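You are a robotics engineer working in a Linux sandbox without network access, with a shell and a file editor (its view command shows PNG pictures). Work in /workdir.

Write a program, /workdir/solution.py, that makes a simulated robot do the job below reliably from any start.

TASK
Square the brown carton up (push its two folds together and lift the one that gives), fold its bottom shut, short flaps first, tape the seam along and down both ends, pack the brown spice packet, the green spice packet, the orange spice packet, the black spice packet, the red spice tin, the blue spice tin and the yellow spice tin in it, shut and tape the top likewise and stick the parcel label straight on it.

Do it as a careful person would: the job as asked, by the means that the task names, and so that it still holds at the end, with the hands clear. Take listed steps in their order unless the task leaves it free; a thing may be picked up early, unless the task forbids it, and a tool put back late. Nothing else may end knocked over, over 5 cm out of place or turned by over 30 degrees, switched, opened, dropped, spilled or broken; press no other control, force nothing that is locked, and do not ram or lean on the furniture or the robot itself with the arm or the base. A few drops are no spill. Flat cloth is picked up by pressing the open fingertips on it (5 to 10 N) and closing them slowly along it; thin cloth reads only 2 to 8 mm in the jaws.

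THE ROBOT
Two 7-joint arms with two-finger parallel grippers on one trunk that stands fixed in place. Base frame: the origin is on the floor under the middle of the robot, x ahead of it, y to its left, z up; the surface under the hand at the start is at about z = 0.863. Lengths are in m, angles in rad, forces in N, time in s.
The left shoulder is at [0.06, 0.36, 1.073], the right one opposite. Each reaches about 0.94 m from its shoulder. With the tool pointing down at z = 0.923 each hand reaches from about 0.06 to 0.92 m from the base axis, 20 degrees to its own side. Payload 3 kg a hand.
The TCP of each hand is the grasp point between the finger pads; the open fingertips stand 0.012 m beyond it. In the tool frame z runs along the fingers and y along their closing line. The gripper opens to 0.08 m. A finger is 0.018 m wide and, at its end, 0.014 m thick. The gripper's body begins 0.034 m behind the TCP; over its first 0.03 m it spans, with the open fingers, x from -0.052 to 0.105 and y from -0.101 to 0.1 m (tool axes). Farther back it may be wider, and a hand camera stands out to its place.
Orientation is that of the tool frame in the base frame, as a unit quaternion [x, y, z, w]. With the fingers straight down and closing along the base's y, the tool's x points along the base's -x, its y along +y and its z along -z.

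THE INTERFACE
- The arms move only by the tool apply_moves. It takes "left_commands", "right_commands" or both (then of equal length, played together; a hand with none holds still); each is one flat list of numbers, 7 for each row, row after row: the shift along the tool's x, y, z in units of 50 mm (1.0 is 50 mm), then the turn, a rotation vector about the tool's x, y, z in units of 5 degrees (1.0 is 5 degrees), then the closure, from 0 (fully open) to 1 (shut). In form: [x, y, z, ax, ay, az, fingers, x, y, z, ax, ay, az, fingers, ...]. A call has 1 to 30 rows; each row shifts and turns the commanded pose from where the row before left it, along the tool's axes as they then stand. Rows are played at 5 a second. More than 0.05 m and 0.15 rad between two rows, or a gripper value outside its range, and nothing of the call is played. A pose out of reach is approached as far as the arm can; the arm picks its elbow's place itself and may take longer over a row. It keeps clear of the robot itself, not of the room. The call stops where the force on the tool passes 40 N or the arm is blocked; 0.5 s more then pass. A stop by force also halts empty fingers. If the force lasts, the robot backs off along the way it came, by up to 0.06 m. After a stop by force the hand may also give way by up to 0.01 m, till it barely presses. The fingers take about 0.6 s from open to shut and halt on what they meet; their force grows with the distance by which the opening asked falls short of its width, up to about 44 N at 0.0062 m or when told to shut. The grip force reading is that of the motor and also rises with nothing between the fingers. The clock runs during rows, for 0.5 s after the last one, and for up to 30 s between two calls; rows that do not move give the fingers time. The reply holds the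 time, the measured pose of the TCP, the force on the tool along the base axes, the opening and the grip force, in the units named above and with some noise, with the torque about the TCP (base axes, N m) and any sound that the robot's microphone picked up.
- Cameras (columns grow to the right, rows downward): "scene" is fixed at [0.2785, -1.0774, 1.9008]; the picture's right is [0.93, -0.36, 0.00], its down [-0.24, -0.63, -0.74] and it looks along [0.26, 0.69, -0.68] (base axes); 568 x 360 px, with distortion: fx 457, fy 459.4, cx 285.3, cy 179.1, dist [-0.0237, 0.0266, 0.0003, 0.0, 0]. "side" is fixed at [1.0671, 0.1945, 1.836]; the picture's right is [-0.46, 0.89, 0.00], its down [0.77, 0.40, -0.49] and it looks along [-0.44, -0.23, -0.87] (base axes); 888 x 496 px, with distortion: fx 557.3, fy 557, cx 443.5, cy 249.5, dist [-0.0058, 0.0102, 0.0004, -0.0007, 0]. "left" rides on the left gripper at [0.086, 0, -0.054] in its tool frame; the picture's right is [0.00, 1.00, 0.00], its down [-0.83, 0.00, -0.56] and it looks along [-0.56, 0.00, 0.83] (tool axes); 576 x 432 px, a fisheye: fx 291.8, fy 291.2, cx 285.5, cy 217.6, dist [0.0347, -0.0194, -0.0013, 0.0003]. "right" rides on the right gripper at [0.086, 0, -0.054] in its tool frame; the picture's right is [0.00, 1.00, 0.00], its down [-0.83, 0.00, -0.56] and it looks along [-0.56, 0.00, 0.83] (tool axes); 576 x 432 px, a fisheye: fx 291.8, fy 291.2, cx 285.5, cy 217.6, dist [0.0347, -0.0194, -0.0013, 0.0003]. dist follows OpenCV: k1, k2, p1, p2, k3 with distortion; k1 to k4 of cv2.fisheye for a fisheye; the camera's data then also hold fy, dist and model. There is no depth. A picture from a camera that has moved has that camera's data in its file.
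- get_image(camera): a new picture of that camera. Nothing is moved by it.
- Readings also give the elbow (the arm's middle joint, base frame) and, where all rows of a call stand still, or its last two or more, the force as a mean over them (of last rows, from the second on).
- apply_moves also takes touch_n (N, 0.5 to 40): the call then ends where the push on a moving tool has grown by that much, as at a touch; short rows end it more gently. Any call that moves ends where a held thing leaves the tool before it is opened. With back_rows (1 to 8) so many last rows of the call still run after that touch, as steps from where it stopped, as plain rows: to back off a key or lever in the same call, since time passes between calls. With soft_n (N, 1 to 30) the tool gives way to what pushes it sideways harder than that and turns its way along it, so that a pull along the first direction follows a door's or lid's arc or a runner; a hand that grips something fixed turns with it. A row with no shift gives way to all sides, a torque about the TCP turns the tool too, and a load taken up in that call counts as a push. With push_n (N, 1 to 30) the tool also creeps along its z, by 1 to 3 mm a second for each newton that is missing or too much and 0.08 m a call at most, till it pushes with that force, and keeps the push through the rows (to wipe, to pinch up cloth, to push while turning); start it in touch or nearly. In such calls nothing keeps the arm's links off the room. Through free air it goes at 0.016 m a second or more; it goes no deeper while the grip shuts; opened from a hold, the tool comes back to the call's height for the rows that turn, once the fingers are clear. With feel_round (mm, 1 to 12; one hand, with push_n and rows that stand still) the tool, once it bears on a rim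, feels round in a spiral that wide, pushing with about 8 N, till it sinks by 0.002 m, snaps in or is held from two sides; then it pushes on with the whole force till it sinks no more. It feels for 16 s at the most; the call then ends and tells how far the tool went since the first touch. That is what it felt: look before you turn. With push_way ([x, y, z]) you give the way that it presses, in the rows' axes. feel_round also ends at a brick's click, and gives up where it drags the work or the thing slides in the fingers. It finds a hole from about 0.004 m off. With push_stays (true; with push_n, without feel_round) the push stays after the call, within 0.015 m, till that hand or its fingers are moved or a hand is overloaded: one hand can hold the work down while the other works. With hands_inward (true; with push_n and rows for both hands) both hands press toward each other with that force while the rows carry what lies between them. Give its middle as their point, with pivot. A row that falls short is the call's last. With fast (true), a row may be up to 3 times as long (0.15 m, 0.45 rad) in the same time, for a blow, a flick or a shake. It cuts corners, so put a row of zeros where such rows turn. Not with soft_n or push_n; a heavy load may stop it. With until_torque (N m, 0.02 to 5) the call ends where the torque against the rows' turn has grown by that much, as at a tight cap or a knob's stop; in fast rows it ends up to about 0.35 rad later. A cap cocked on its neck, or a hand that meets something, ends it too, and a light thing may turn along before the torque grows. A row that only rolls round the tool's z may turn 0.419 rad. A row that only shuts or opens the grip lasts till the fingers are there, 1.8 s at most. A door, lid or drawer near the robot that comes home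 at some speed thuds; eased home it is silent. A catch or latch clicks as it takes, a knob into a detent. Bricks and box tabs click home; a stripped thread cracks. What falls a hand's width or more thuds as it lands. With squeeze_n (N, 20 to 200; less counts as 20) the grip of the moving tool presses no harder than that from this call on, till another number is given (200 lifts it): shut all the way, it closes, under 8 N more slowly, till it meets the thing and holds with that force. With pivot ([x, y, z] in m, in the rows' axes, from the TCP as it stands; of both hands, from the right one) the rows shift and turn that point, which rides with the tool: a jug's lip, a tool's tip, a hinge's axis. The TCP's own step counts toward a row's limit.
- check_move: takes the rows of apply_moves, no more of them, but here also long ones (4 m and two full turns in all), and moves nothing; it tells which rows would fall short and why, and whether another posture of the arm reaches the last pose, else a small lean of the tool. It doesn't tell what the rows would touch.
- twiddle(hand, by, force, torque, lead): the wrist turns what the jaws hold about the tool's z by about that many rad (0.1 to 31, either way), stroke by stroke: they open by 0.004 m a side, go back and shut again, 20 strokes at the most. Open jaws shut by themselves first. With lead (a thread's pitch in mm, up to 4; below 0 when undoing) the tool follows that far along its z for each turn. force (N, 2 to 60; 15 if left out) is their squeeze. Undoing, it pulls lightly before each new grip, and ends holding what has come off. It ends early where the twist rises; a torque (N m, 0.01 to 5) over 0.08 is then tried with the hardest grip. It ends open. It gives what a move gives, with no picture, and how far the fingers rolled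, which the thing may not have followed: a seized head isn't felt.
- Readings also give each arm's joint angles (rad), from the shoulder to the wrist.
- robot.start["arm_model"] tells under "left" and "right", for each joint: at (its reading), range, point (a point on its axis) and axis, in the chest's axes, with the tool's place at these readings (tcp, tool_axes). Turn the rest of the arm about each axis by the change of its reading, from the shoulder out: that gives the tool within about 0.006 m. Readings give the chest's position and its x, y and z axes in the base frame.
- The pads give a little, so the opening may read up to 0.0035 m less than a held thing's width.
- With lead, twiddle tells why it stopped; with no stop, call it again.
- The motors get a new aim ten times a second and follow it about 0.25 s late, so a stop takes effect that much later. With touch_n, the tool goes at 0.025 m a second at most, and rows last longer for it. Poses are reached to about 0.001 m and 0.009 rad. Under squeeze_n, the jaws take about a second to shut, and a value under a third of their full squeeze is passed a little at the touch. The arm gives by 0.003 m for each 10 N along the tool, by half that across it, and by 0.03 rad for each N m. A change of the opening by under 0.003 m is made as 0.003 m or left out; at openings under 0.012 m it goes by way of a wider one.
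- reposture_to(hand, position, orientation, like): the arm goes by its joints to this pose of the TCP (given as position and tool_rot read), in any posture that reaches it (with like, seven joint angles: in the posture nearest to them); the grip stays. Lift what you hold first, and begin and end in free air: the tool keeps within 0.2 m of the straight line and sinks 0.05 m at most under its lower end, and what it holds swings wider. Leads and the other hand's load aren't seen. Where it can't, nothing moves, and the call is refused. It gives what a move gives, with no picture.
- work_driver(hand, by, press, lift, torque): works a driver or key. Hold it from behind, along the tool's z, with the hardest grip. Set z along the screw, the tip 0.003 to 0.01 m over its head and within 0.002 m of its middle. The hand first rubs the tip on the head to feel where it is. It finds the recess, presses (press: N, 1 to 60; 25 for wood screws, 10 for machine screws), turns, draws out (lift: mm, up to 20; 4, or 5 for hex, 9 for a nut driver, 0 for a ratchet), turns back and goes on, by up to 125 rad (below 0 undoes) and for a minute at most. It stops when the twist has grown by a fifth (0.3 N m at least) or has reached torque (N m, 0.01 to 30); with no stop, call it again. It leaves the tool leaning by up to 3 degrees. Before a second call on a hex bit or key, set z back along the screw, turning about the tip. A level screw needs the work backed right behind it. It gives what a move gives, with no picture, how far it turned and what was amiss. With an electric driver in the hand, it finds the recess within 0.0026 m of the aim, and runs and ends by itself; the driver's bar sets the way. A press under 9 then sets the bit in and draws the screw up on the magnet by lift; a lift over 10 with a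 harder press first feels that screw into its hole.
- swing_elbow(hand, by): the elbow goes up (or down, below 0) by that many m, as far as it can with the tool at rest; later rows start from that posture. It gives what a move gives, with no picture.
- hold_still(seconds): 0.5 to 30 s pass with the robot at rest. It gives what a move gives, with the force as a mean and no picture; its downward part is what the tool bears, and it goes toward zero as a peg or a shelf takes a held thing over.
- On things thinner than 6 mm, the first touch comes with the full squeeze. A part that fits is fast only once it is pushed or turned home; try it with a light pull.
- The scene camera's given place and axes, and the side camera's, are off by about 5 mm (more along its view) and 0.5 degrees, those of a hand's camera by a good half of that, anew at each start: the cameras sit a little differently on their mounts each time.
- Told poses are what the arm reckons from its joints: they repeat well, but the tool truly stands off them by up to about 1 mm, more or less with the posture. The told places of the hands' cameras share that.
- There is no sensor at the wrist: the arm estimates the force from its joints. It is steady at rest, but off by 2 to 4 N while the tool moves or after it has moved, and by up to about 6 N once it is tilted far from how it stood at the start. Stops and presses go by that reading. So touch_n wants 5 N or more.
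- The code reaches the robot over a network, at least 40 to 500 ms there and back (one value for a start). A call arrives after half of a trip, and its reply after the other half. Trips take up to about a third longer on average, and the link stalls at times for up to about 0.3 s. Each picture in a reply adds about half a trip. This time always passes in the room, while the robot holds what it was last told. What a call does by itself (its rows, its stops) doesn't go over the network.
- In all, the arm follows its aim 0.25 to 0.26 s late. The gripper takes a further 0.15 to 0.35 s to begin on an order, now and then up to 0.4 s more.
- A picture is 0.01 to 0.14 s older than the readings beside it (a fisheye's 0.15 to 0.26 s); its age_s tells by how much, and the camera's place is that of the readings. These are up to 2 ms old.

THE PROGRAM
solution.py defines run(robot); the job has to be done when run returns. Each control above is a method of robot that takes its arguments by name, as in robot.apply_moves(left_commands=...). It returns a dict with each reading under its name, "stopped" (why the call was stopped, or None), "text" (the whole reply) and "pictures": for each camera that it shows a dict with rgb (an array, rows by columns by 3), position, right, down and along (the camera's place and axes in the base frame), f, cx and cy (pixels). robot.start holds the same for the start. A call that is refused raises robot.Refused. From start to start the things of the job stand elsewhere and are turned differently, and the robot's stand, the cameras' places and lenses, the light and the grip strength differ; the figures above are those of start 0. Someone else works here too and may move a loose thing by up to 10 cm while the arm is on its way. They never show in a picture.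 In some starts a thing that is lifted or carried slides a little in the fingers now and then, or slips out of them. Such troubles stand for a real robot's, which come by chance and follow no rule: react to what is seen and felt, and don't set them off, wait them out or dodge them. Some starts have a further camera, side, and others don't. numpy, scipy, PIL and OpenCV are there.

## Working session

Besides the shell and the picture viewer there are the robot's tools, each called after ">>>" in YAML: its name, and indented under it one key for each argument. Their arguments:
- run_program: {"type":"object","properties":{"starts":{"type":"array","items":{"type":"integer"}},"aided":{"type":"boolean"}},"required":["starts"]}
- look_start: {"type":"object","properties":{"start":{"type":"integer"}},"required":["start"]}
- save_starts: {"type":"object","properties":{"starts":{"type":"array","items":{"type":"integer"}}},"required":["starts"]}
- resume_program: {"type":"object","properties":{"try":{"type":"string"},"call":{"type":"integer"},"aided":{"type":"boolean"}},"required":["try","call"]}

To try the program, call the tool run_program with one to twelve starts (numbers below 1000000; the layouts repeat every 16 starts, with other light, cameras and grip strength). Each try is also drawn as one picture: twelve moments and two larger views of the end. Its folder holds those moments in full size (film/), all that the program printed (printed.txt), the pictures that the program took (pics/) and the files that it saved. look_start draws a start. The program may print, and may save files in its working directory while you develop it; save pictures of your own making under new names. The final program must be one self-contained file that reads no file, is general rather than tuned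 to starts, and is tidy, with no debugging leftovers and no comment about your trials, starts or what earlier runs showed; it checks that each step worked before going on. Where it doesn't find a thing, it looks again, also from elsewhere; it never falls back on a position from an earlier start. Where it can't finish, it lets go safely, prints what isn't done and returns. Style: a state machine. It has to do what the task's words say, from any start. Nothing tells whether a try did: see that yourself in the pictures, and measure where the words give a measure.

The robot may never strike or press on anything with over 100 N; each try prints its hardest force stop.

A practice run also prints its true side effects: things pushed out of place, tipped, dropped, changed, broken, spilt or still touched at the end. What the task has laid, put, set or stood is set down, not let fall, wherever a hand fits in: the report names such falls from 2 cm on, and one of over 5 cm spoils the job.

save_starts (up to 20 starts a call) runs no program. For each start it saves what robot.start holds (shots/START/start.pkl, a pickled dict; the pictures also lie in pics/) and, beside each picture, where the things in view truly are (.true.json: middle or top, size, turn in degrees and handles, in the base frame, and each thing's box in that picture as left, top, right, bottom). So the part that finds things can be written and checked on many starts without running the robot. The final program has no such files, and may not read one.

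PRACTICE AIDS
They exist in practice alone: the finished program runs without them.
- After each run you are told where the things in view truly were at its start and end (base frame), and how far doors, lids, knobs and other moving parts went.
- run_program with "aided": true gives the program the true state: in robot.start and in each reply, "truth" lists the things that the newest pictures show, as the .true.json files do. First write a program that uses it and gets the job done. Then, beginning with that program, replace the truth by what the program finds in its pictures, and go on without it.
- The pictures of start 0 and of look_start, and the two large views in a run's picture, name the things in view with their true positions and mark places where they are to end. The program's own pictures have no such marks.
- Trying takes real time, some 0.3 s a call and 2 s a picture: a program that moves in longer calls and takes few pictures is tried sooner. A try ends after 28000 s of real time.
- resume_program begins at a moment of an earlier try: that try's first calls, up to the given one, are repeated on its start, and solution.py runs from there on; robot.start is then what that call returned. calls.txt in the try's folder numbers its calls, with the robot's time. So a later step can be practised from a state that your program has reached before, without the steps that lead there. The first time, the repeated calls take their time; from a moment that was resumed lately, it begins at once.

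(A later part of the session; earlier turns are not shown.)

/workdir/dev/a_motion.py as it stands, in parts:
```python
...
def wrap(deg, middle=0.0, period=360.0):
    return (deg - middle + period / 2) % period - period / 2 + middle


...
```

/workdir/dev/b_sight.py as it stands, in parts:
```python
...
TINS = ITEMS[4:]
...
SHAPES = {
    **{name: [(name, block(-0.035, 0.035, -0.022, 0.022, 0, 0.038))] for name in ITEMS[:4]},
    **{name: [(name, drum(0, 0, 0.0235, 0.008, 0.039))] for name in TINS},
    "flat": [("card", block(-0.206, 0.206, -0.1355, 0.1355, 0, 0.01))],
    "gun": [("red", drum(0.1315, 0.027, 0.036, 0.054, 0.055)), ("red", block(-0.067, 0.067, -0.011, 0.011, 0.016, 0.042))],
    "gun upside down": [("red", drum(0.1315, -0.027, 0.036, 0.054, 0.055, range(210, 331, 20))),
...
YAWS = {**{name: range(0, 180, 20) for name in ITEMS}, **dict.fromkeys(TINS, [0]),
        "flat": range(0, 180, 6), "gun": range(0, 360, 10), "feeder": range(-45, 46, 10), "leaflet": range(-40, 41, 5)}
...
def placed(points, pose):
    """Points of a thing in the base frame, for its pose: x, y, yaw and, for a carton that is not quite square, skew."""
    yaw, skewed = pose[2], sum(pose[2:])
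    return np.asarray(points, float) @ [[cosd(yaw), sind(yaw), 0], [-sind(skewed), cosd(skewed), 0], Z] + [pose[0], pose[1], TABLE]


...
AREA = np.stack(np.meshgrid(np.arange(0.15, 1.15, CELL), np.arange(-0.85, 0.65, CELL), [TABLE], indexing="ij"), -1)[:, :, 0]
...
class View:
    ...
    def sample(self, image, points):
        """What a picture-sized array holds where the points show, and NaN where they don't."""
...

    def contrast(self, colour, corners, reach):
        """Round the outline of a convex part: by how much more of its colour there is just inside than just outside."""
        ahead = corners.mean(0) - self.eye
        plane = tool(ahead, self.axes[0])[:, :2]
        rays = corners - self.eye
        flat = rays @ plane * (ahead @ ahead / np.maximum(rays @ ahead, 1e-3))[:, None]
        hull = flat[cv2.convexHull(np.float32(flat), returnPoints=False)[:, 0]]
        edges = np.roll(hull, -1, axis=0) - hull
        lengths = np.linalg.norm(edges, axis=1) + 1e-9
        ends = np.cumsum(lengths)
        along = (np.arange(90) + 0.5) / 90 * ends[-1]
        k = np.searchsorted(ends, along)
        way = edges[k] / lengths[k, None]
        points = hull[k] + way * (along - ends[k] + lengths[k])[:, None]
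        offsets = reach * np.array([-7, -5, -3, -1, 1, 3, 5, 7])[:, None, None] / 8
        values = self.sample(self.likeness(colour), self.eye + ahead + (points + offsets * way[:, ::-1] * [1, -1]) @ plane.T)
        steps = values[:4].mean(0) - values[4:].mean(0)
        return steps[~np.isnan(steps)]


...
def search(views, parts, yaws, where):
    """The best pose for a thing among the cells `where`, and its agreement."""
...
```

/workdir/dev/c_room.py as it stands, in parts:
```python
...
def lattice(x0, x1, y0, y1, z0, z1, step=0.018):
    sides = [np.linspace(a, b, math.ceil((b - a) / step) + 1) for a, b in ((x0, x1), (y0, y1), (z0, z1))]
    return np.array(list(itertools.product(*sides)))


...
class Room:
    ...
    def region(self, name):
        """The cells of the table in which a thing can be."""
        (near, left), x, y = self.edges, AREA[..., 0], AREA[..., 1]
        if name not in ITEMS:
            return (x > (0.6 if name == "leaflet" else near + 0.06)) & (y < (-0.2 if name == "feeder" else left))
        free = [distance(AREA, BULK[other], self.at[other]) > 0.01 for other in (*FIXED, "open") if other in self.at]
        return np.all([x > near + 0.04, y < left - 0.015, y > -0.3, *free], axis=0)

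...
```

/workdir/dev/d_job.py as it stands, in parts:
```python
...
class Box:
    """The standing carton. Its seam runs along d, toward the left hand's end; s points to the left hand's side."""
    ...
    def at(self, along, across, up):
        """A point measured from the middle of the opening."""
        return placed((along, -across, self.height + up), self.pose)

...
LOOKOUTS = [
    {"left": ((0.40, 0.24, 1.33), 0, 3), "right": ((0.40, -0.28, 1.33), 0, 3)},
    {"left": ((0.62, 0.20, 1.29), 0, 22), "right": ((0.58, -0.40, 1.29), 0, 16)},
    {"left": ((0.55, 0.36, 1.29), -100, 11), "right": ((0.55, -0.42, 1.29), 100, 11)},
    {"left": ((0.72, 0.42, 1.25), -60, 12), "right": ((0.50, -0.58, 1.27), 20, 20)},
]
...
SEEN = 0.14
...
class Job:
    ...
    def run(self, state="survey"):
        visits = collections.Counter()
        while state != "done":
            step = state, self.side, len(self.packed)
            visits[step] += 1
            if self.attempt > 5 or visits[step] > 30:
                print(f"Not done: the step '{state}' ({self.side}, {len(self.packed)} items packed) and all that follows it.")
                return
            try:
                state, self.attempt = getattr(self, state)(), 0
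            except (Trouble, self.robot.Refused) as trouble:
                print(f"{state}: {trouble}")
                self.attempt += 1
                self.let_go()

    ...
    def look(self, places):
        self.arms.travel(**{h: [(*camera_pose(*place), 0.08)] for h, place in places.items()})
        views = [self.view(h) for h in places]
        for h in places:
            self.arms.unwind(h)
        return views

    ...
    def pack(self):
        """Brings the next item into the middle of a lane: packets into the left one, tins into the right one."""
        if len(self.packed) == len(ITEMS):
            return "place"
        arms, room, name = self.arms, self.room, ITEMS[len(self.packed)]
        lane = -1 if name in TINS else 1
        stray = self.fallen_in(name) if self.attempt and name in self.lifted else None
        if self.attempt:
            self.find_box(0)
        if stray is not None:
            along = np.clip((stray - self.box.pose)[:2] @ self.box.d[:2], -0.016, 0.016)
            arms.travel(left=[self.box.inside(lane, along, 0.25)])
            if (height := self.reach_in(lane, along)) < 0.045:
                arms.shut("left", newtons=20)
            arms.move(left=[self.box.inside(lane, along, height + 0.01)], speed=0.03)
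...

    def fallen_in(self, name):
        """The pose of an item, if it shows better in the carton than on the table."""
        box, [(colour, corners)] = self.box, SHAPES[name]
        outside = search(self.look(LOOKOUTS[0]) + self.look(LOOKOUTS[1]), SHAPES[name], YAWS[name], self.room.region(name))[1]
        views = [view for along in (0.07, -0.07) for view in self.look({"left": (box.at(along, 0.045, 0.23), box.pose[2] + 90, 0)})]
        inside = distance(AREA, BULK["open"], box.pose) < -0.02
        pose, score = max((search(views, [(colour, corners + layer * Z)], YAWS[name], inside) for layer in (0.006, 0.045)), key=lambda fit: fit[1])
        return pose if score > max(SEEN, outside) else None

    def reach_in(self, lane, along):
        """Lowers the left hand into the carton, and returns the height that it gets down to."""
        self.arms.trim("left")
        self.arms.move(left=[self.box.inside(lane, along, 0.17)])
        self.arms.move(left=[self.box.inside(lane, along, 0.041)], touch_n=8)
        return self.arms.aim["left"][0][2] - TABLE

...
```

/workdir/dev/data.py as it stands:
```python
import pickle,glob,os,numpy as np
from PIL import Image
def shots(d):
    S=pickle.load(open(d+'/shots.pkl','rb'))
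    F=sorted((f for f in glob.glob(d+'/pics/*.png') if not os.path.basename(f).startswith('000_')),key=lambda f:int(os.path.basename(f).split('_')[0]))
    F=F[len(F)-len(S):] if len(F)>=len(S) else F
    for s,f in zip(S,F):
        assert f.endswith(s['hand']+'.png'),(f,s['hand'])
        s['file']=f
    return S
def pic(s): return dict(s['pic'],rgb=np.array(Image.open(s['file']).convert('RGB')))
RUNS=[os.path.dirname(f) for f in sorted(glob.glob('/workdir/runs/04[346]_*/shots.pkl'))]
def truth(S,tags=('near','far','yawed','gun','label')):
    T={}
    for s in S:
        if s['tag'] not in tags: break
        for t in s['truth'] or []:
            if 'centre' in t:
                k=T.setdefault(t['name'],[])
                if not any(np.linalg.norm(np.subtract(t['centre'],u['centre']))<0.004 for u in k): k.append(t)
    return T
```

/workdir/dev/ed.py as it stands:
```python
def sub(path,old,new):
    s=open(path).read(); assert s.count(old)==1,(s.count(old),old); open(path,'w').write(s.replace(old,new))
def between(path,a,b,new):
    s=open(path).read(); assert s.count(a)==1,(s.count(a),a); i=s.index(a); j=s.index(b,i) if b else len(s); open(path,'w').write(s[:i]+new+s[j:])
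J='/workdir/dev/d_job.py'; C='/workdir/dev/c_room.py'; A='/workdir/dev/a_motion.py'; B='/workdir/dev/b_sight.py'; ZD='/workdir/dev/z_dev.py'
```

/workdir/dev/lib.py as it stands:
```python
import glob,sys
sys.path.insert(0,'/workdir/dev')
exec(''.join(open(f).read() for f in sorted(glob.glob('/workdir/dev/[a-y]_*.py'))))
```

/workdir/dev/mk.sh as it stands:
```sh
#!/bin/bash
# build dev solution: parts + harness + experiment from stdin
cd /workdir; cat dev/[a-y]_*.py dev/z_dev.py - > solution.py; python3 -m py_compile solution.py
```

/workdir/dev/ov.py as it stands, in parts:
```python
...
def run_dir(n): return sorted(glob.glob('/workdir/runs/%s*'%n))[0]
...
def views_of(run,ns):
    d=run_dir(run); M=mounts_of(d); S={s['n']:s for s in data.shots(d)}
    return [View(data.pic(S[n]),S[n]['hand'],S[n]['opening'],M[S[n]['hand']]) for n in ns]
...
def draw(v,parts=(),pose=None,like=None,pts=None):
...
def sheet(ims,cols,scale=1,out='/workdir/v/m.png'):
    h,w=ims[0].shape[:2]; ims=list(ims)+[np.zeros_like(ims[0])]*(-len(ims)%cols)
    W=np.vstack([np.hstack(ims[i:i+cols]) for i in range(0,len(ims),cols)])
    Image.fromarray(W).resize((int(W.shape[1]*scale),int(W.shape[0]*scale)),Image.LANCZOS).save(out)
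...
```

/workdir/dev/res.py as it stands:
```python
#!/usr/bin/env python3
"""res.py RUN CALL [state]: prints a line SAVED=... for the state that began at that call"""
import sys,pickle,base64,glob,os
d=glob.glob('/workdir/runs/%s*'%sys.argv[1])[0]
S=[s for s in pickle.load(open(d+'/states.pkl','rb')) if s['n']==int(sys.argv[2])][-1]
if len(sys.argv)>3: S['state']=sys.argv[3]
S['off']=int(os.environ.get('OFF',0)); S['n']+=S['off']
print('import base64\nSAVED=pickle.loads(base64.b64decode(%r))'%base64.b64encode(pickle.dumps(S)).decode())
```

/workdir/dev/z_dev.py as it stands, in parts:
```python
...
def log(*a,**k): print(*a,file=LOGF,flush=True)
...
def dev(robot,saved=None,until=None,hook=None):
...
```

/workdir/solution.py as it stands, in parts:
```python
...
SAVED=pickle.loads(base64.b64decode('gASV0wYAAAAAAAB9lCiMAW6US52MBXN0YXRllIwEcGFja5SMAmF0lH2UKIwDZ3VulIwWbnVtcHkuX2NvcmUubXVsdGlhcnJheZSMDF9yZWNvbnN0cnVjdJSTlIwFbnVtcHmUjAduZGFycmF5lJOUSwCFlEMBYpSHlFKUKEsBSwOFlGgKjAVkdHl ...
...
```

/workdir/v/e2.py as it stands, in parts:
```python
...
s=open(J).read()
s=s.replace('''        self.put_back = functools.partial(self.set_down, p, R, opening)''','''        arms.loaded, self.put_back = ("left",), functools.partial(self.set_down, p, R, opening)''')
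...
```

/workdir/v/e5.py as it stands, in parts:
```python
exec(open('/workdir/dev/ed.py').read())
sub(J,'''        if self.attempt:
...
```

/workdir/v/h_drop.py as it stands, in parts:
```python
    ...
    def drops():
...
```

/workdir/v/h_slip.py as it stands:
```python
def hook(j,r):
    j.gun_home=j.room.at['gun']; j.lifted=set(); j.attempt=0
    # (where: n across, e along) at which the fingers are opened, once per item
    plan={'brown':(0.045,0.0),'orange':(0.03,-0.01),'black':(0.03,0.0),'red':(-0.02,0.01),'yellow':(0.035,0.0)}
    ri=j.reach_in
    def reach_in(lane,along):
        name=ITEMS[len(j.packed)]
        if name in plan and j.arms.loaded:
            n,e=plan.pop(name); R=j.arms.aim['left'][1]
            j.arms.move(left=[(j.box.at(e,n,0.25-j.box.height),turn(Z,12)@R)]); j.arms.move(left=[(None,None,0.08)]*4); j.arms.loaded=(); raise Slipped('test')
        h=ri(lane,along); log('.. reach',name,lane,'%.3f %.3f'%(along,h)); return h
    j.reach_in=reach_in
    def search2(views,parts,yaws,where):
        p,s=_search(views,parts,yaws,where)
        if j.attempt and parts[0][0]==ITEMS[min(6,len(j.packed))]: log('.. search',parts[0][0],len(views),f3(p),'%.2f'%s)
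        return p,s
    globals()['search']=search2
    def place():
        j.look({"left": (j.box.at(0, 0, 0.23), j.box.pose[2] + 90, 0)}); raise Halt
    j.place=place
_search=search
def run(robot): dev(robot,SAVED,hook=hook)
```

View /workdir/v/m.png

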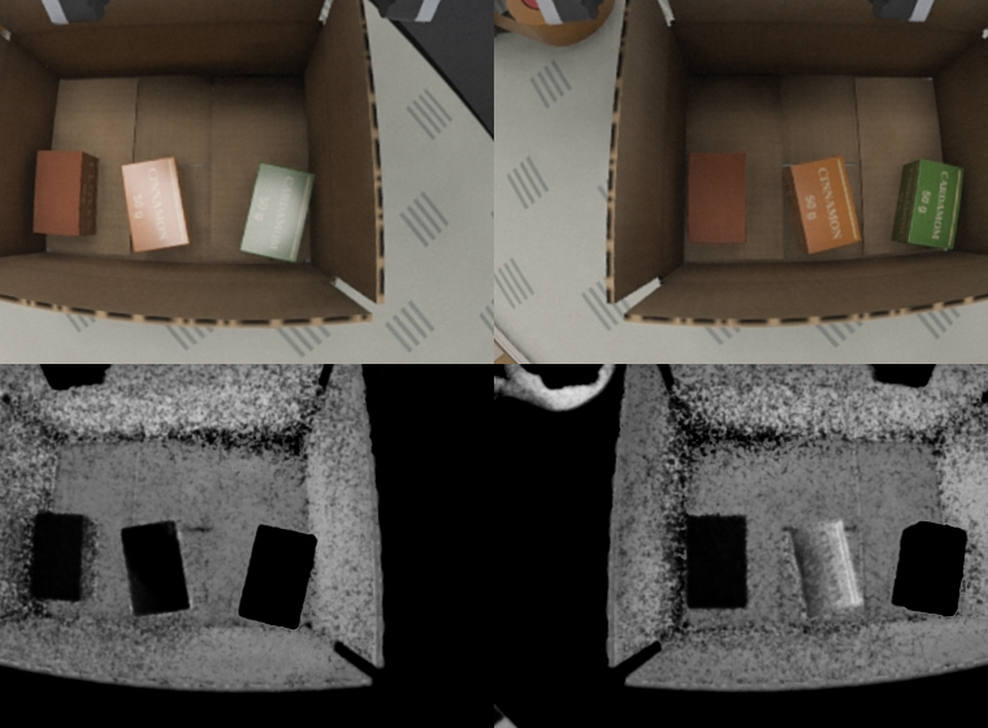

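```bash
cd /workdir; cat > v/e6.py <<'E'
exec(open('/workdir/dev/ed.py').read())
sub(B,'''    def contrast(self, colour''','''    def learn(self, colour, points):
        """Takes all that differs from the usual colour at these points as a colour of its own."""
        hue, saturation = (np.nanmedian(self.sample(channel, points)) for channel in (self.hue, self.saturation))
        self.maps[colour] = np.float32(1 - np.exp(-0.5 * ((wrap(self.hue - hue) / 7) ** 2 + ((self.saturation - saturation) / 0.12) ** 2)))

    def contrast(self, colour''')
between(J,'    def fallen_in(self','    def reach_in','''    def fallen_in(self, name, lane):
        """The pose of an item that has gone from the table and shows in the carton."""
        box, [(colour, corners)] = self.box, SHAPES[name]
        if search(self.look(LOOKOUTS[0]) + self.look(LOOKOUTS[1]), SHAPES[name], YAWS[name], self.room.region(name))[1] > 1.5 * SEEN:
            return None
        views = [view for along in (0.07, -0.07) for view in self.look({"left": (box.at(along, 0.045, 0.23), box.pose[2] + 90, 0)})]
        for view in views:
            view.learn("not card", placed(lattice(-0.06, 0.06, -0.08, 0.08, 0.008, 0.008, 0.01), box.pose)[None])
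        along, across = (abs((AREA - box.at(0, 0, 0)) @ box.d), (AREA - box.at(0, 0, 0)) @ box.s)
        inside = (along < 0.1) & (abs(across) < 0.07)
        searches = [("not card", 0.006, inside & (along < 0.04) & (lane * across > -0.01)), (colour, 0.006, inside), (colour, 0.045, inside)]
        pose, score = max((search(views, [(look, corners + layer * Z)], YAWS[name], where) for look, layer, where in searches), key=lambda fit: fit[1])
        return pose if score > 1.3 * SEEN else None

''')
sub(J,'self.fallen_in(name) if','self.fallen_in(name, lane) if')
sub(C,'[x > near + 0.04, y < left','[x > near + 0.04, x < 1.02, y < left')
E
python3 v/e6.py; python3 - <<'E'
exec(open('/workdir/dev/ov.py').read())
for ns,name,pose in (([187,189],'brown',(0.519,-0.049,143)),([265,267],'orange',(0.523,-0.052,143)),([265,267],'red',(0.523,-0.052,143)),([187,189],'orange',(0.519,-0.049,143)),([265,267],'black',(0.523,-0.052,143))):
    views=views_of('080',ns); box=Box(pose,0.103); lane=-1 if name in TINS else 1; [(colour,corners)]=SHAPES[name]
    for view in views: view.learn("not card", placed(lattice(-0.06, 0.06, -0.08, 0.08, 0.008, 0.008, 0.01), box.pose)[None])
    along, across = (abs((AREA - box.at(0, 0, 0)) @ box.d), (AREA - box.at(0, 0, 0)) @ box.s)
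    inside = (along < 0.1) & (abs(across) < 0.07)
    searches = [("not card", 0.006, inside & (along < 0.04) & (lane * across > -0.01)), (colour, 0.006, inside), (colour, 0.045, inside)]
    print(name,[(np.round(p,3).tolist(),round(s,2)) for p,s in (search(views, [(look, corners + layer * Z)], YAWS[name], where) for look, layer, where in searches)])
E
```

```text
brown [([0.532, -0.024, 40.781], np.float64(0.6)), ([0.532, -0.024, 40.903], np.float64(0.57)), ([0.533, -0.022, 37.798], np.float64(0.22))]
orange [([0.549, -0.026, 64.281], np.float64(0.5)), ([0.516, 0.006, 58.396], np.float64(0.08)), ([0.442, -0.014, 132.72], np.float64(0.1))]
red [([0.543, -0.039, 0.694], np.float64(0.0)), ([0.621, -0.072, 15.394], np.float64(0.06)), ([0.615, -0.071, 10.692], np.float64(0.05))]
orange [([0.532, -0.024, 40.781], np.float64(0.6)), ([0.485, -0.066, 135.416], np.float64(0.06)), ([0.482, -0.053, 132.326], np.float64(0.08))]
black [([0.549, -0.026, 64.281], np.float64(0.5)), ([0.571, -0.147, 51.84], np.float64(0.15)), ([0.44, -0.038, 144.691], np.float64(0.12))]
```

```bash
cd /workdir; sed -i "s/if j.attempt and parts.*: log/if j.attempt and parts[0][0] in ('not card',ITEMS[min(6,len(j.packed))]): log/; s/'brown':(0.045,0.0),//" v/h_slip.py; (dev/res.py 072_start27 157; cat v/h_slip.py) | dev/mk.sh
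```

```text
(no output)
```

>>> resume_program:
  try: "072_start27"
  call: 157
  aided: true

```text
start 27: the program ran to its end; ended at 1069 s after 363 calls; force stops 0; side effects: parcel pepper was dropped, not set down; parcel turmeric was dropped, not set down; spice packet was let fall 21 cm into its place; spice tin was let fall 20 cm into its place; picture: runs/081_start27/film.png
truly, at the start (base frame, m): spice packet middle [0.882, 0.293, 0.882], turned -171.0 degrees; brown carton inside top [0.554, 0.046, 0.951], turned -109.0 degrees; spice packet middle [0.487, 0.441, 0.882], turned -3.0 degrees; spice packet middle [0.762, 0.311, 0.882], turned -59.0 degrees; spice packet middle [0.601, 0.336, 0.882], turned 151.0 degrees; spice tin middle [0.557, 0.252, 0.882], turned -176.0 degrees; spice tin middle [0.495, 0.345, 0.882], turned 33.0 degrees; spice tin middle [0.672, 0.216, 0.882], turned -134.0 degrees; parcel label middle [0.68, -0.49, 0.938], turned -106.0 degrees; brown carton back wall middle [0.541, -0.129, 0.875], turned to 178.0 degrees (shut 90.0, open 0.0); brown carton back bottom flap middle [0.452, -0.099, 0.875], turned to 0.0 degrees (shut 90.0, open 0.0); brown carton right wall middle [0.529, -0.163, 0.868], turned to 2.0 degrees (shut 90.0, open 0.0); brown carton right bottom flap middle [0.444, -0.133, 0.868], turned to -0.0 degrees (shut 90.0, open 0.0); brown carton back top flap middle [0.63, -0.159, 0.875], turned to 0.0 degrees (shut 90.0, open 0.0); brown carton right top flap middle [0.615, -0.191, 0.868], turned to -0.0 degrees (shut 90.0, open 0.0); brown carton front bottom flap middle [0.507, 0.062, 0.865], turned to 0.0 degrees (shut 90.0, open 0.0)
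truly, at the end (base frame, m): brown carton middle [0.472, -0.121, 0.915], turned 143.0 degrees; spice packet middle [0.619, -0.071, 0.889], turned -114.0 degrees; brown carton inside top [0.524, -0.051, 0.871], turned 143.0 degrees; spice packet middle [0.475, 0.04, 0.889], turned 46.0 degrees; spice packet middle [0.507, 0.01, 0.889], turned 46.0 degrees; spice packet middle [0.586, -0.038, 0.892], turned -116.0 degrees; spice tin middle [0.583, -0.125, 0.89], turned 119.0 degrees; spice tin middle [0.434, -0.022, 0.89], turned -49.0 degrees; spice tin middle [0.511, -0.069, 0.891], turned 55.0 degrees; parcel label middle [0.68, -0.49, 0.938], turned -106.0 degrees; brown carton front top flap middle [0.472, -0.12, 1.009], turned to 0.1 degrees (shut 90.0, open 0.0); brown carton left top flap middle [0.623, -0.124, 1.005], turned to -1.4 degrees (shut 90.0, open 0.0); brown carton right top flap middle [0.426, 0.022, 1.005], turned to 0.2 degrees (shut 90.0, open 0.0); brown carton back top flap middle [0.575, 0.018, 1.009], turned to 1.2 degrees (shut 90.0, open 0.0); brown carton left wall middle [0.622, -0.123, 0.915], turned to 89.9 degrees (shut 90.0, open 0.0); brown carton right wall middle [0.426, 0.022, 0.915], turned to 89.9 degrees (shut 90.0, open 0.0)
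truly, parts that move: brown carton back wall turns from 90 (shut) to 0 (open) degrees: 178 at the start, 90.1 to 178 on the way, 90.1 at the end; brown carton back bottom flap turns from 90 (shut) to 0 (open) degrees: 0 at the start, 0 to 90.2 on the way, 90 at the end; brown carton right wall turns from 90 (shut) to 0 (open) degrees: 2 at the start, 2 to 89.9 on the way, 89.9 at the end; brown carton right bottom flap turns from 90 (shut) to 0 (open) degrees: -0 at the start, -0 to 89.9 on the way, 89.7 at the end; brown carton back top flap turns from 90 (shut) to 0 (open) degrees: 0 at the start, 0 to 1.5 on the way, 1.2 at the end; brown carton right top flap turns from 90 (shut) to 0 (open) degrees: -0 at the start, -0 to 0.2 on the way, 0.2 at the end; brown carton front bottom flap turns from 90 (shut) to 0 (open) degrees: 0 at the start, 0 to 90.2 on the way, 90 at the end; brown carton front top flap turns from 90 (shut) to 0 (open) degrees: 1.4 at the start, 0.1 to 1.4 on the way, 0.1 at the end
pack: test
pack: test
pack: test
pack: the held thing has slipped out
pack: the held thing has slipped out
pack: the held thing has slipped out
pack: not where it was: yellow
pack: test
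```

```bash
cd /workdir; grep -E '^(\.\. (search|reach|found|yellow)|!!)|left the tool' runs/081_start27/log.txt | sed 's/ [a-z]*=[-0-9.]*//g; s/C([^)]*) y[-0-9]* t[0-9]*//' | cut -c1-100 | tr '\n' ';' | sed 's/;!!/\n!!/g'; python3 - <<'E'
exec(open('/workdir/dev/ov.py').read())
d=run_dir('081'); S=data.shots(d); N=[s['n'] for s in S if s['hand']=='left' and abs(s['pic']['position'][2]-1.196)<0.01 and abs(s['pic']['position'][1])<0.08]
V=views_of('081',[N[-4],N[-1]])
sheet([draw(v)[120:400,100:480] for v in V],2,1.2)
E
```

```text
.. found ;.. reach brown 1 0.000 0.041;.. reach green 1 0.000 0.041
!! pack: test;.. search orange 4 (0.554,0.234,144.058) 0.06;.. search not card 2 (0.549,-0.026,64.985) 0.50;.. search orange 2 (0.509,-0.007,65.728) 0.09;.. search orange 2 (0.438,-0.010,125.929) 0.09;.. reach orange 1 -0.005 0.041
!! pack: test;.. search black 4 (0.495,0.290,97.777) 0.08;.. search not card 2 (0.581,-0.034,59.261) 0.36;.. search black 2 (0.579,-0.052,64.938) 0.18;.. search black 2 (0.570,-0.029,61.198) 0.16;.. reach black 1 -0.016 0.064
!! pack: test;.. search red 4 (0.705,0.507,9.953) 0.00;.. search not card 2 (0.506,-0.065,11.440) 0.54;.. search red 2 (0.508,-0.065,30.952) 0.19;.. search red 2 (0.525,-0.061,11.748) 0.12;.. reach red -1 0.007 0.041;#356  t786 L(0.4941,0.3449,0.9505) F(-2.0,1.2,-0.4) o0.0343  STOP:stopped in row 4 (left hand): the 
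!! pack: the held thing has slipped out;.. search blue 4 (0.494,0.343,7.758) 0.36;.. search blue 2 (0.494,0.342,18.254) 0.49;.. found blue(0.494,0.342,18.254) ;.. reach blue -1 0.000 0.041;.. yellow moved (1,1,22) score 0.65;.. yellow moved (2,-1,11) score 0.35;#412  t889 L(0.5848,0.3366,1.1129) F(-1.2,1.7,-0.7) o0.0278  STOP:stopped in row 4 (left hand): the 
!! pack: the held thing has slipped out;.. search yellow 4 (0.595,0.389,11.010) 0.47;.. search yellow 2 (0.595,0.389,11.191) 0.56;.. found yellow(0.595,0.389,11.191) ;.. yellow moved (1,1,-19) score 0.64;.. yellow moved (1,-2,14) score 0.33;#437  t929 L(0.5960,0.3894,0.9692) F(-0.7,1.6,0.2) o0.0372  STOP:stopped in row 5 (left hand): the h
!! pack: the held thing has slipped out;.. search yellow 4 (0.597,0.386,-7.891) 0.48;.. search yellow 2 (0.597,0.387,-17.048) 0.56;.. found yellow(0.597,0.387,-17.048) ;.. yellow moved (1,1,3) score 0.64;.. yellow moved (3,-57,68) score 0.30
!! pack: not where it was: yellow;.. search yellow 4 (0.596,0.335,11.857) 0.47;.. search yellow 2 (0.596,0.335,11.863) 0.57;.. found yellow(0.596,0.335,11.863) ;.. yellow moved (1,1,-16) score 0.64;.. yellow moved (1,-1,34) score 0.33
!! pack: test;.. search yellow 4 (0.448,0.078,20.490) 0.01;.. search not card 2 (0.511,-0.069,11.059) 0.44;.. search yellow 2 (0.512,-0.072,20.058) 0.15;.. search yellow 2 (0.515,-0.069,14.376) 0.11;.. reach yellow -1 0.000 0.041;
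```

View /workdir/v/m.png

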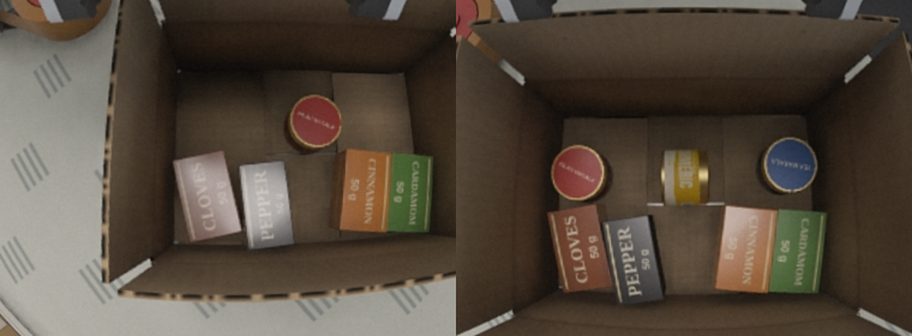

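```bash
cd /workdir
sed -i 's/if self.attempt > 5 or/if self.attempt > 7 or/' dev/d_job.py
cat > v/h_push.py <<'E'
def hook(j,r):
    j.attempt=1
    t=j.taped; n=[0]
    def taped():
        n[0]+=1; return t() and n[0]>1
    j.taped=taped
def run(robot): dev(robot,SAVED,until='pack',hook=hook)
E
(dev/res.py 076_start24 242 tape; cat v/h_push.py) | dev/mk.sh; tail -3 runs/076_start24/calls.txt | cut -c1-100
```

```text
240 622.6 s apply_moves
241 622.8 s get_image
242 623.1 s get_image
```

>>> resume_program:
  try: "076_start24"
  call: 242
  aided: true

```text
start 24: the program ran to its end; ended at 1023 s after 176 calls; force stops 2, the hardest at 70 N; side effects: none; picture: runs/082_start24/film.png
truly, at the start (base frame, m): brown carton middle [0.622, -0.019, 0.865], turned -53.0 degrees; spice packet middle [0.685, 0.235, 0.882], turned 6.0 degrees; brown carton inside top [0.586, -0.046, 0.951], turned -53.0 degrees; spice packet middle [0.69, 0.411, 0.882], turned -150.0 degrees; spice packet middle [0.789, 0.151, 0.882], turned -61.0 degrees; spice packet middle [0.727, 0.323, 0.882], turned 95.0 degrees; spice tin middle [0.596, 0.255, 0.882], turned -120.0 degrees; spice tin middle [0.511, 0.193, 0.882], turned -50.0 degrees; spice tin middle [0.554, 0.352, 0.882], turned 173.0 degrees; parcel label middle [0.694, -0.57, 0.938], turned -87.0 degrees; brown carton back bottom flap middle [0.648, -0.211, 0.875], turned to 0.0 degrees (shut 90.0, open 0.0); brown carton right bottom flap middle [0.672, -0.237, 0.868], turned to -0.0 degrees (shut 90.0, open 0.0); brown carton back wall middle [0.724, -0.155, 0.875], turned to 178.0 degrees (shut 90.0, open 0.0); brown carton front bottom flap middle [0.547, -0.075, 0.865], turned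 to 0.0 degrees (shut 90.0, open 0.0); red tape gun middle [0.667, -0.405, 0.892], turned 6.0 degrees; brown carton left bottom flap middle [0.529, -0.045, 0.872], turned to 0.0 degrees (shut 90.0, open 0.0)
truly, at the end (base frame, m): brown carton middle [0.535, -0.084, 0.915], turned 177.0 degrees; spice packet middle [0.47, 0.289, 0.882], turned 45.0 degrees; brown carton inside top [0.539, 0.003, 0.871], turned 177.0 degrees; spice packet middle [0.69, 0.411, 0.882], turned -150.0 degrees; spice packet middle [0.789, 0.151, 0.882], turned -61.0 degrees; spice packet middle [0.727, 0.323, 0.882], turned 95.0 degrees; spice tin middle [0.596, 0.255, 0.882], turned -120.0 degrees; spice tin middle [0.39, 0.188, 0.882], turned -38.0 degrees; spice tin middle [0.554, 0.352, 0.882], turned 173.0 degrees; parcel label middle [0.693, -0.57, 0.938], turned -87.0 degrees; brown carton right top flap middle [0.417, 0.009, 1.005], turned to 0.0 degrees (shut 90.0, open 0.0); brown carton left top flap middle [0.661, -0.003, 1.005], turned to -0.0 degrees (shut 90.0, open 0.0); brown carton back top flap middle [0.543, 0.089, 1.009], turned to 1.3 degrees (shut 90.0, open 0.0); brown carton front top flap middle [0.535, -0.083, 1.009], turned to 0.3 degrees (shut 90.0, open 0.0); brown carton right wall middle [0.417, 0.01, 0.915], turned to 89.8 degrees (shut 90.0, open 0.0); brown carton left wall middle [0.661, -0.003, 0.915], turned to 89.8 degrees (shut 90.0, open 0.0)
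truly, parts that move: brown carton back bottom flap turns from 90 (shut) to 0 (open) degrees: 0 at the start, 0 to 90.3 on the way, 90.2 at the end; brown carton right bottom flap turns from 90 (shut) to 0 (open) degrees: -0 at the start, -0 to 90 on the way, 89.9 at the end; brown carton back wall turns from 90 (shut) to 0 (open) degrees: 178 at the start, 90.2 to 178 on the way, 90.2 at the end; brown carton front bottom flap turns from 90 (shut) to 0 (open) degrees: 0 at the start, 0 to 90.3 on the way, 90.2 at the end; brown carton left bottom flap turns from 90 (shut) to 0 (open) degrees: 0 at the start, 0 to 90 on the way, 89.9 at the end; brown carton left wall turns from 90 (shut) to 0 (open) degrees: 89.7 at the start, 89.7 to 89.8 on the way, 89.8 at the end; brown carton right wall turns from 90 (shut) to 0 (open) degrees: 89.7 at the start, 89.7 to 89.8 on the way, 89.8 at the end; brown carton front top flap turns from 90 (shut) to 0 (open) degrees: 1 at the start, 0.3 to 1 on the way, 0.3 at the end
tape: a pose was out of reach
place: a pose was out of reach
place: a pose was out of reach
place: a pose was out of reach
place: a pose was out of reach
place: a pose was out of reach
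place: a pose was out of reach
place: a pose was out of reach
place: a pose was out of reach
Not done: the step 'place' (top, 0 items packed) and all that follows it.
```

```bash
cd /workdir; cat > dev/lc.sh <<'E'
#!/bin/bash
# compact log: lc.sh RUN FROM TO
d=$(ls -d /workdir/runs/$1* | head -1)
awk -v a=${2:-0} -v b=${3:-99999} '/^#/{n=substr($1,2)+0} n>=a&&n<=b&&!/ img /' $d/log.txt | sed 's/ [a-z]*=[-0-9.]*//g; s/ t90//; s/hand out of reach, approached as far as the arm can//; s/(the readings are from after the stop); the commanded pose is now the measured one//; s/\([0-9]\.[0-9]\{3\}\)[0-9]\([,)]\)/\1\2/g; s/  */ /g' | { [ -n "$C" ] && cat || sed 's/C([^)]*) y[-0-9]*//'; } | cut -c1-${W:-230}
E
chmod +x dev/lc.sh; grep '^==' runs/082_start24/log.txt | head -8 | tr '\n' ' '; C=1 dev/lc.sh 082 248 275; grep -m1 -B8 '^!! place' runs/082_start24/log.txt | cut -c1-20 | head -1
```

```text
== tape (bottom, try 1) @243 == tape (bottom, try 2) @249 == flip (bottom, try 0) @335 == place (top, try 0) @349 == place (top, try 1) @355 == place (top, try 2) @364 == place (top, try 3) @373 == place (top, try 4) @382 #248 t633 L(0.531,0.225,1.348) F(0.4,-0.4,-0.2) o0.0798 C(0.533,-0.068,0.999) y-3 
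#249 t634 R(0.673,-0.188,1.346) F(1.8,0.9,-0.2) o0.0798 C(0.533,-0.068,0.999) y-3 
== tape (bottom, try 2) @249
#250 t636 L(0.529,0.210,1.312) F(1.3,-0.3,1.2) o0.0798 R(0.529,-0.210,1.312) F(0.5,1.0,0.3) o0.0798 C(0.533,-0.068,0.999) y-3 
-- carton (0.538,0.019,176.763) key 90 err(0,-0,-0.2)
#253 t642 R(0.466,-0.280,1.252) F(0.8,0.6,1.2) o0.0798 C(0.533,-0.068,0.999) y-3 
#255 t644 R(0.661,-0.399,1.230) F(0.8,0.7,-1.2) o0.0798 C(0.533,-0.068,0.999) y-3 
.. found gun upside down(0.553,-0.490,68.049) 
#257 t653 R(0.565,-0.457,0.943) F(1.3,1.8,0.7) o0.0498 C(0.533,-0.068,0.999) y-3 
#258 t654 R(0.565,-0.458,0.943) F(1.3,1.8,0.7) o0.0498 C(0.533,-0.068,0.999) y-3 
#259 t656 R(0.566,-0.457,0.903) F(1.0,0.4,1.8) o0.0498 C(0.533,-0.068,0.999) y-3 
#260 t658 R(0.565,-0.458,0.903) F(0.5,0.7,1.1) o0.0220 C(0.533,-0.068,0.999) y-3 
#261 t665 R(0.443,-0.329,0.903) F(1.8,1.7,2.5) o0.0220 C(0.533,-0.068,0.999) y-3 
#262 t668 R(0.434,-0.300,0.903) F(2.4,-0.5,3.1) o0.0217 C(0.533,-0.068,0.999) y-3 
#263 t671 R(0.434,-0.299,1.103) F(-0.1,0.5,-2.1) o0.0498 C(0.533,-0.068,0.999) y-3 
#264 t673 R(0.465,-0.279,1.253) F(1.5,0.5,-0.3) o0.0798 C(0.533,-0.068,0.999) y-3 
#266 t676 R(0.661,-0.399,1.230) F(1.4,0.2,-1.1) o0.0798 C(0.533,-0.068,0.999) y-3 
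.. found gun upside down(0.400,-0.296,0.868) 
#268 t684 R(0.351,-0.295,1.074) F(1.1,0.1,2.1) o0.0498 C(0.533,-0.068,0.999) y-3 
#269 t688 R(0.352,-0.296,0.925) F(1.3,0.1,0.3) o0.0498 C(0.533,-0.068,0.999) y-3 
#270 t689 R(0.352,-0.296,0.924) F(1.2,-0.2,1.1) o0.0498 C(0.533,-0.068,0.999) y-3 
#271 t691 R(0.352,-0.296,0.884) F(1.5,0.6,1.2) o0.0498 C(0.533,-0.068,0.999) y-3 
#272 t694 R(0.352,-0.296,0.884) F(1.3,1.1,1.3) o0.0220 C(0.533,-0.068,0.999) y-3 
#273 t699 R(0.352,-0.298,1.194) F(1.3,1.0,-6.3) o0.0220 C(0.533,-0.068,0.999) y-3 
#274 t706 R(0.624,-0.300,1.192) F(-0.3,1.3,-3.2) o0.0220 C(0.533,-0.068,0.999) y-3 
#275 t708 R(0.652,-0.301,1.191) F(0.2,0.5,-3.6) o0.0220 C(0.533,-0.068,0.999) y-3 
#345  t899 L(0.5448,
```

```bash
cd /workdir; grep -n STOP runs/082_start24/log.txt | cut -c1-60; C=1 dev/lc.sh 082 243 247; dev/lc.sh 082 300 363 | cut -c1-260
```

```text
#243 hold_still t625 L(0.497,0.331,1.187) F(1.2,-0.9,2.4) o0.0798 R(0.786,-0.168,1.148) F(0.7,2.0,0.2) o0.0798 C(0.533,-0.068,0.999) y-3 
== tape (bottom, try 1) @243
#244 t627 L(0.530,0.210,1.312) F(0.9,-1.0,0.6) o0.0798 R(0.690,-0.192,1.308) F(0.7,1.5,-0.1) o0.0798 C(0.533,-0.068,0.999) y-3 
!! tape: a pose was out of reach
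#246 t630 L(0.531,0.226,1.348) F(0.9,-1.1,-1.4) o0.0798 C(0.533,-0.068,0.999) y-3 
#247 t632 R(0.684,-0.185,1.346) F(-0.2,-0.1,-1.6) o0.0798 C(0.533,-0.068,0.999) y-3 
#300 t776 L(0.468,0.022,1.066) F(1.1,0.5,12.6) o0.0407  
#301 t782 R(0.624,-0.413,1.038) F(-0.1,0.9,0.1) o0.0498  
.. gun moved (0,1,-0) score 0.85
#303 t784 R(0.625,-0.412,0.948) F(1.2,1.2,1.8) o0.0498  
#304 t785 R(0.624,-0.412,0.948) F(2.4,0.6,1.1) o0.0498  
.. gun moved (-0,0,0) score 0.84
#306 t789 R(0.624,-0.413,0.888) F(0.5,0.1,0.4) o0.0498  
#307 t792 R(0.644,-0.411,0.888) F(-0.5,0.3,-1.0) o0.0277  
#308 t794 R(0.644,-0.411,0.888) F(1.5,-0.8,-0.8) o0.0220  
#309 t796 R(0.644,-0.410,0.987) F(0.6,1.1,-6.1) o0.0220  
#310 t802 R(0.642,0.018,1.340) F(-1.4,6.0,-6.5) o0.0220  
#311 t806 R(0.735,0.011,1.152) F(-1.2,5.5,-4.2) o0.0220  
#312 t807 R(0.735,0.012,1.155) F(-0.9,4.1,-5.8) o0.0220  
#313 t813 R(0.711,0.013,1.223) F(2.1,3.5,-3.5) o0.0224  heard: rip, rip
#314 t816 R(0.617,0.018,1.236) F(0.1,5.3,-5.7) o0.0220  heard: rip
#315 t817 R(0.617,0.018,1.234) F(0.5,5.2,-5.3) o0.0220  
#316 t818 R(0.617,0.018,1.234) F(0.0,5.4,-1.4) o0.0220  
#317 t820 R(0.617,0.018,1.234) F(-0.3,5.6,1.5) o0.0220  
#318 t822 R(0.549,0.021,1.234) F(1.8,4.3,1.9) o0.0220  heard: rip
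#319 t827 L(0.510,0.082,1.066) F(-0.8,-0.7,9.4) o0.0794  
#320 t829 L(0.510,0.082,1.066) F(-1.7,-0.9,18.0) o0.0794  
#321 t831 R(0.460,0.026,1.181) F(-0.2,5.3,4.9) o0.0220  
#322 t835 R(0.304,0.035,1.180) F(1.9,5.0,2.4) o0.0220  heard: rip, rip, rip
#323 t838 R(0.274,0.037,1.162) F(-0.7,3.8,-4.6) o0.0220  
#324 t841 R(0.286,0.037,1.110) F(-5.4,6.5,-5.1) o0.0220  heard: rip, rip
#325 t844 R(0.257,0.038,1.230) F(0.2,5.4,-6.4) o0.0220  heard: snap
#326 t846 L(0.518,0.201,1.170) F(1.6,-1.3,0.9) o0.0802  
#327 t850 R(0.443,-0.244,1.144) F(-0.5,6.3,-7.2) o0.0220  
#328 t855 R(0.640,-0.408,0.946) F(1.1,1.5,-4.8) o0.0220  
#329 t856 R(0.640,-0.410,0.948) F(0.7,2.4,-5.2) o0.0220  
#330 t860 R(0.640,-0.410,0.889) F(0.6,0.4,-2.5) o0.0220  
#331 t864 R(0.640,-0.411,1.186) F(0.5,0.7,-0.2) o0.0399  
#332 t869 L(0.377,0.144,1.181) F(1.8,0.4,-0.3) o0.0802 R(0.697,-0.107,1.186) F(1.0,0.2,-1.0) o0.0802  
#335 reposture_to t871 L(0.377,0.144,1.187) F(1.5,0.2,-1.4) o0.0802 J(0.02,-0.86,0.38,2.57,0.62,1.11,-0.90)  
-- carton (0.540,0.019,177.142,-0.525) key 90 err(0,-1,0.1)
-- tape 18 19 22 20 29 27 28 28 28 29 31 32 32 31 30 32
== flip (bottom, try 0) @335
#336 t873 L(0.548,0.187,1.144) F(-0.4,-0.6,0.2) o0.0802 R(0.530,-0.148,1.144) F(1.6,1.2,-1.2) o0.0802  
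#337 t877 L(0.546,0.137,1.002) F(2.2,0.7,3.1) o0.0802 R(0.533,-0.098,1.001) F(0.1,4.6,-2.1) o0.0802  
#338 t878 L(0.545,0.137,1.002) F(1.2,0.7,2.1) o0.0802 R(0.533,-0.098,1.003) F(-0.3,5.0,-2.8) o0.0802  
#339 t880 L(0.546,0.122,0.992) F(1.3,9.3,4.2) o0.0802 R(0.535,-0.082,0.993) F(-1.8,-4.3,-0.7) o0.0802  
#340 t882 L(0.546,0.120,1.052) F(1.2,7.1,1.8) o0.0802 R(0.535,-0.081,1.053) F(0.0,-2.8,-3.8) o0.0802  
#341 t889 L(0.544,0.105,1.052) F(0.1,7.7,1.8) o0.0802 R(0.535,-0.095,1.053) F(0.6,-0.7,-2.3) o0.0802  
#342 t890 L(0.544,0.104,1.052) F(0.8,9.7,3.1) o0.0802 R(0.535,-0.097,1.052) F(-0.4,-2.9,-4.4) o0.0802  t91 
#343 t893 L(0.544,0.106,0.943) F(1.2,7.3,2.0) o0.0802 R(0.534,-0.098,0.943) F(0.0,-2.9,-2.3) o0.0802  t91 
#344 t895 L(0.544,0.105,0.929) F(1.4,7.4,4.6) o0.0802 R(0.534,-0.099,0.929) F(-1.9,-3.8,-0.4) o0.0802  t91 
#345 t899 L(0.544,0.195,1.154) F(2.1,-1.1,-0.5) o0.0802 R(0.525,-0.186,1.154) F(1.1,0.5,-0.8) o0.0802  
#346 5 L(0.530,0.208,1.312) F(-0.1,-0.7,0.2) o0.0802 R(0.530,-0.211,1.313) F(-0.5,0.9,-0.6) o0.0802  t90 
#349 reposture_to7 R(0.530,-0.209,1.311) F(-0.4,2.2,-1.5) o0.0802 J(0.48,-0.24,-0.28,1.76,0.31,1.53,-1.36)  t90 
-- carton (0.539,0.004,176.940,0.278) key 0 err(-0,1,-0.1)
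== place (top, try 0) @349
#350 t912 L(0.386,0.011,1.081) F(0.1,-0.5,-0.2) o0.0711 R(0.661,-0.002,1.082) F(0.3,0.5,-1.1) o0.0711  left : row 17 (row 17: the arm would meet the other arm; short by 0.031 m and 0.0 rad)
!! place: a pose was out of reach
#352 t914 L(0.386,0.011,1.102) F(-0.5,-0.5,-1.2) o0.0802  left : row 6 (row 6: the arm would meet the other arm; short by 0.01 m and 0.0 rad)
#353 t917 R(0.660,-0.002,1.122) F(1.2,0.1,-1.8) o0.0802  
#354 t918 L(0.386,0.010,1.143) F(-0.8,-0.4,-1.7) o0.0802  
#355 t919 R(0.661,-0.001,1.142) F(2.4,1.4,-0.7) o0.0802  
== place (top, try 1) @355
#356 t922 L(0.530,0.210,1.311) F(1.1,-0.5,-0.4) o0.0802 R(0.529,-0.209,1.312) F(-0.8,1.6,-1.1) o0.0802  
-- carton (0.539,0.004,176.833,0.197) key 0 err(-0,1,-0.2)
#359 t927 L(0.390,0.012,1.080) F(-1.0,0.3,0.8) o0.0711 R(0.661,-0.003,1.082) F(2.9,0.5,0.9) o0.0695  left : row 17 (row 17: the arm would meet the other arm; short by 0.026 m and 0.0 rad)
!! place: a pose was out of reach
#361 t929 L(0.390,0.012,1.085) F(0.5,-0.2,-1.6) o0.0802  left : row 4 (row 4: the arm would meet the other arm; short by 0.005 m and 0.0 rad)
#362 t932 R(0.661,-0.003,1.122) F(2.6,0.2,-1.5) o0.0798  
#363 t933 L(0.391,0.012,1.114) F(0.3,-0.6,-2.2) o0.0802  left : row 2 (row 2: the arm would meet the other arm; short by 0.029 m and 0.0 rad)
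```

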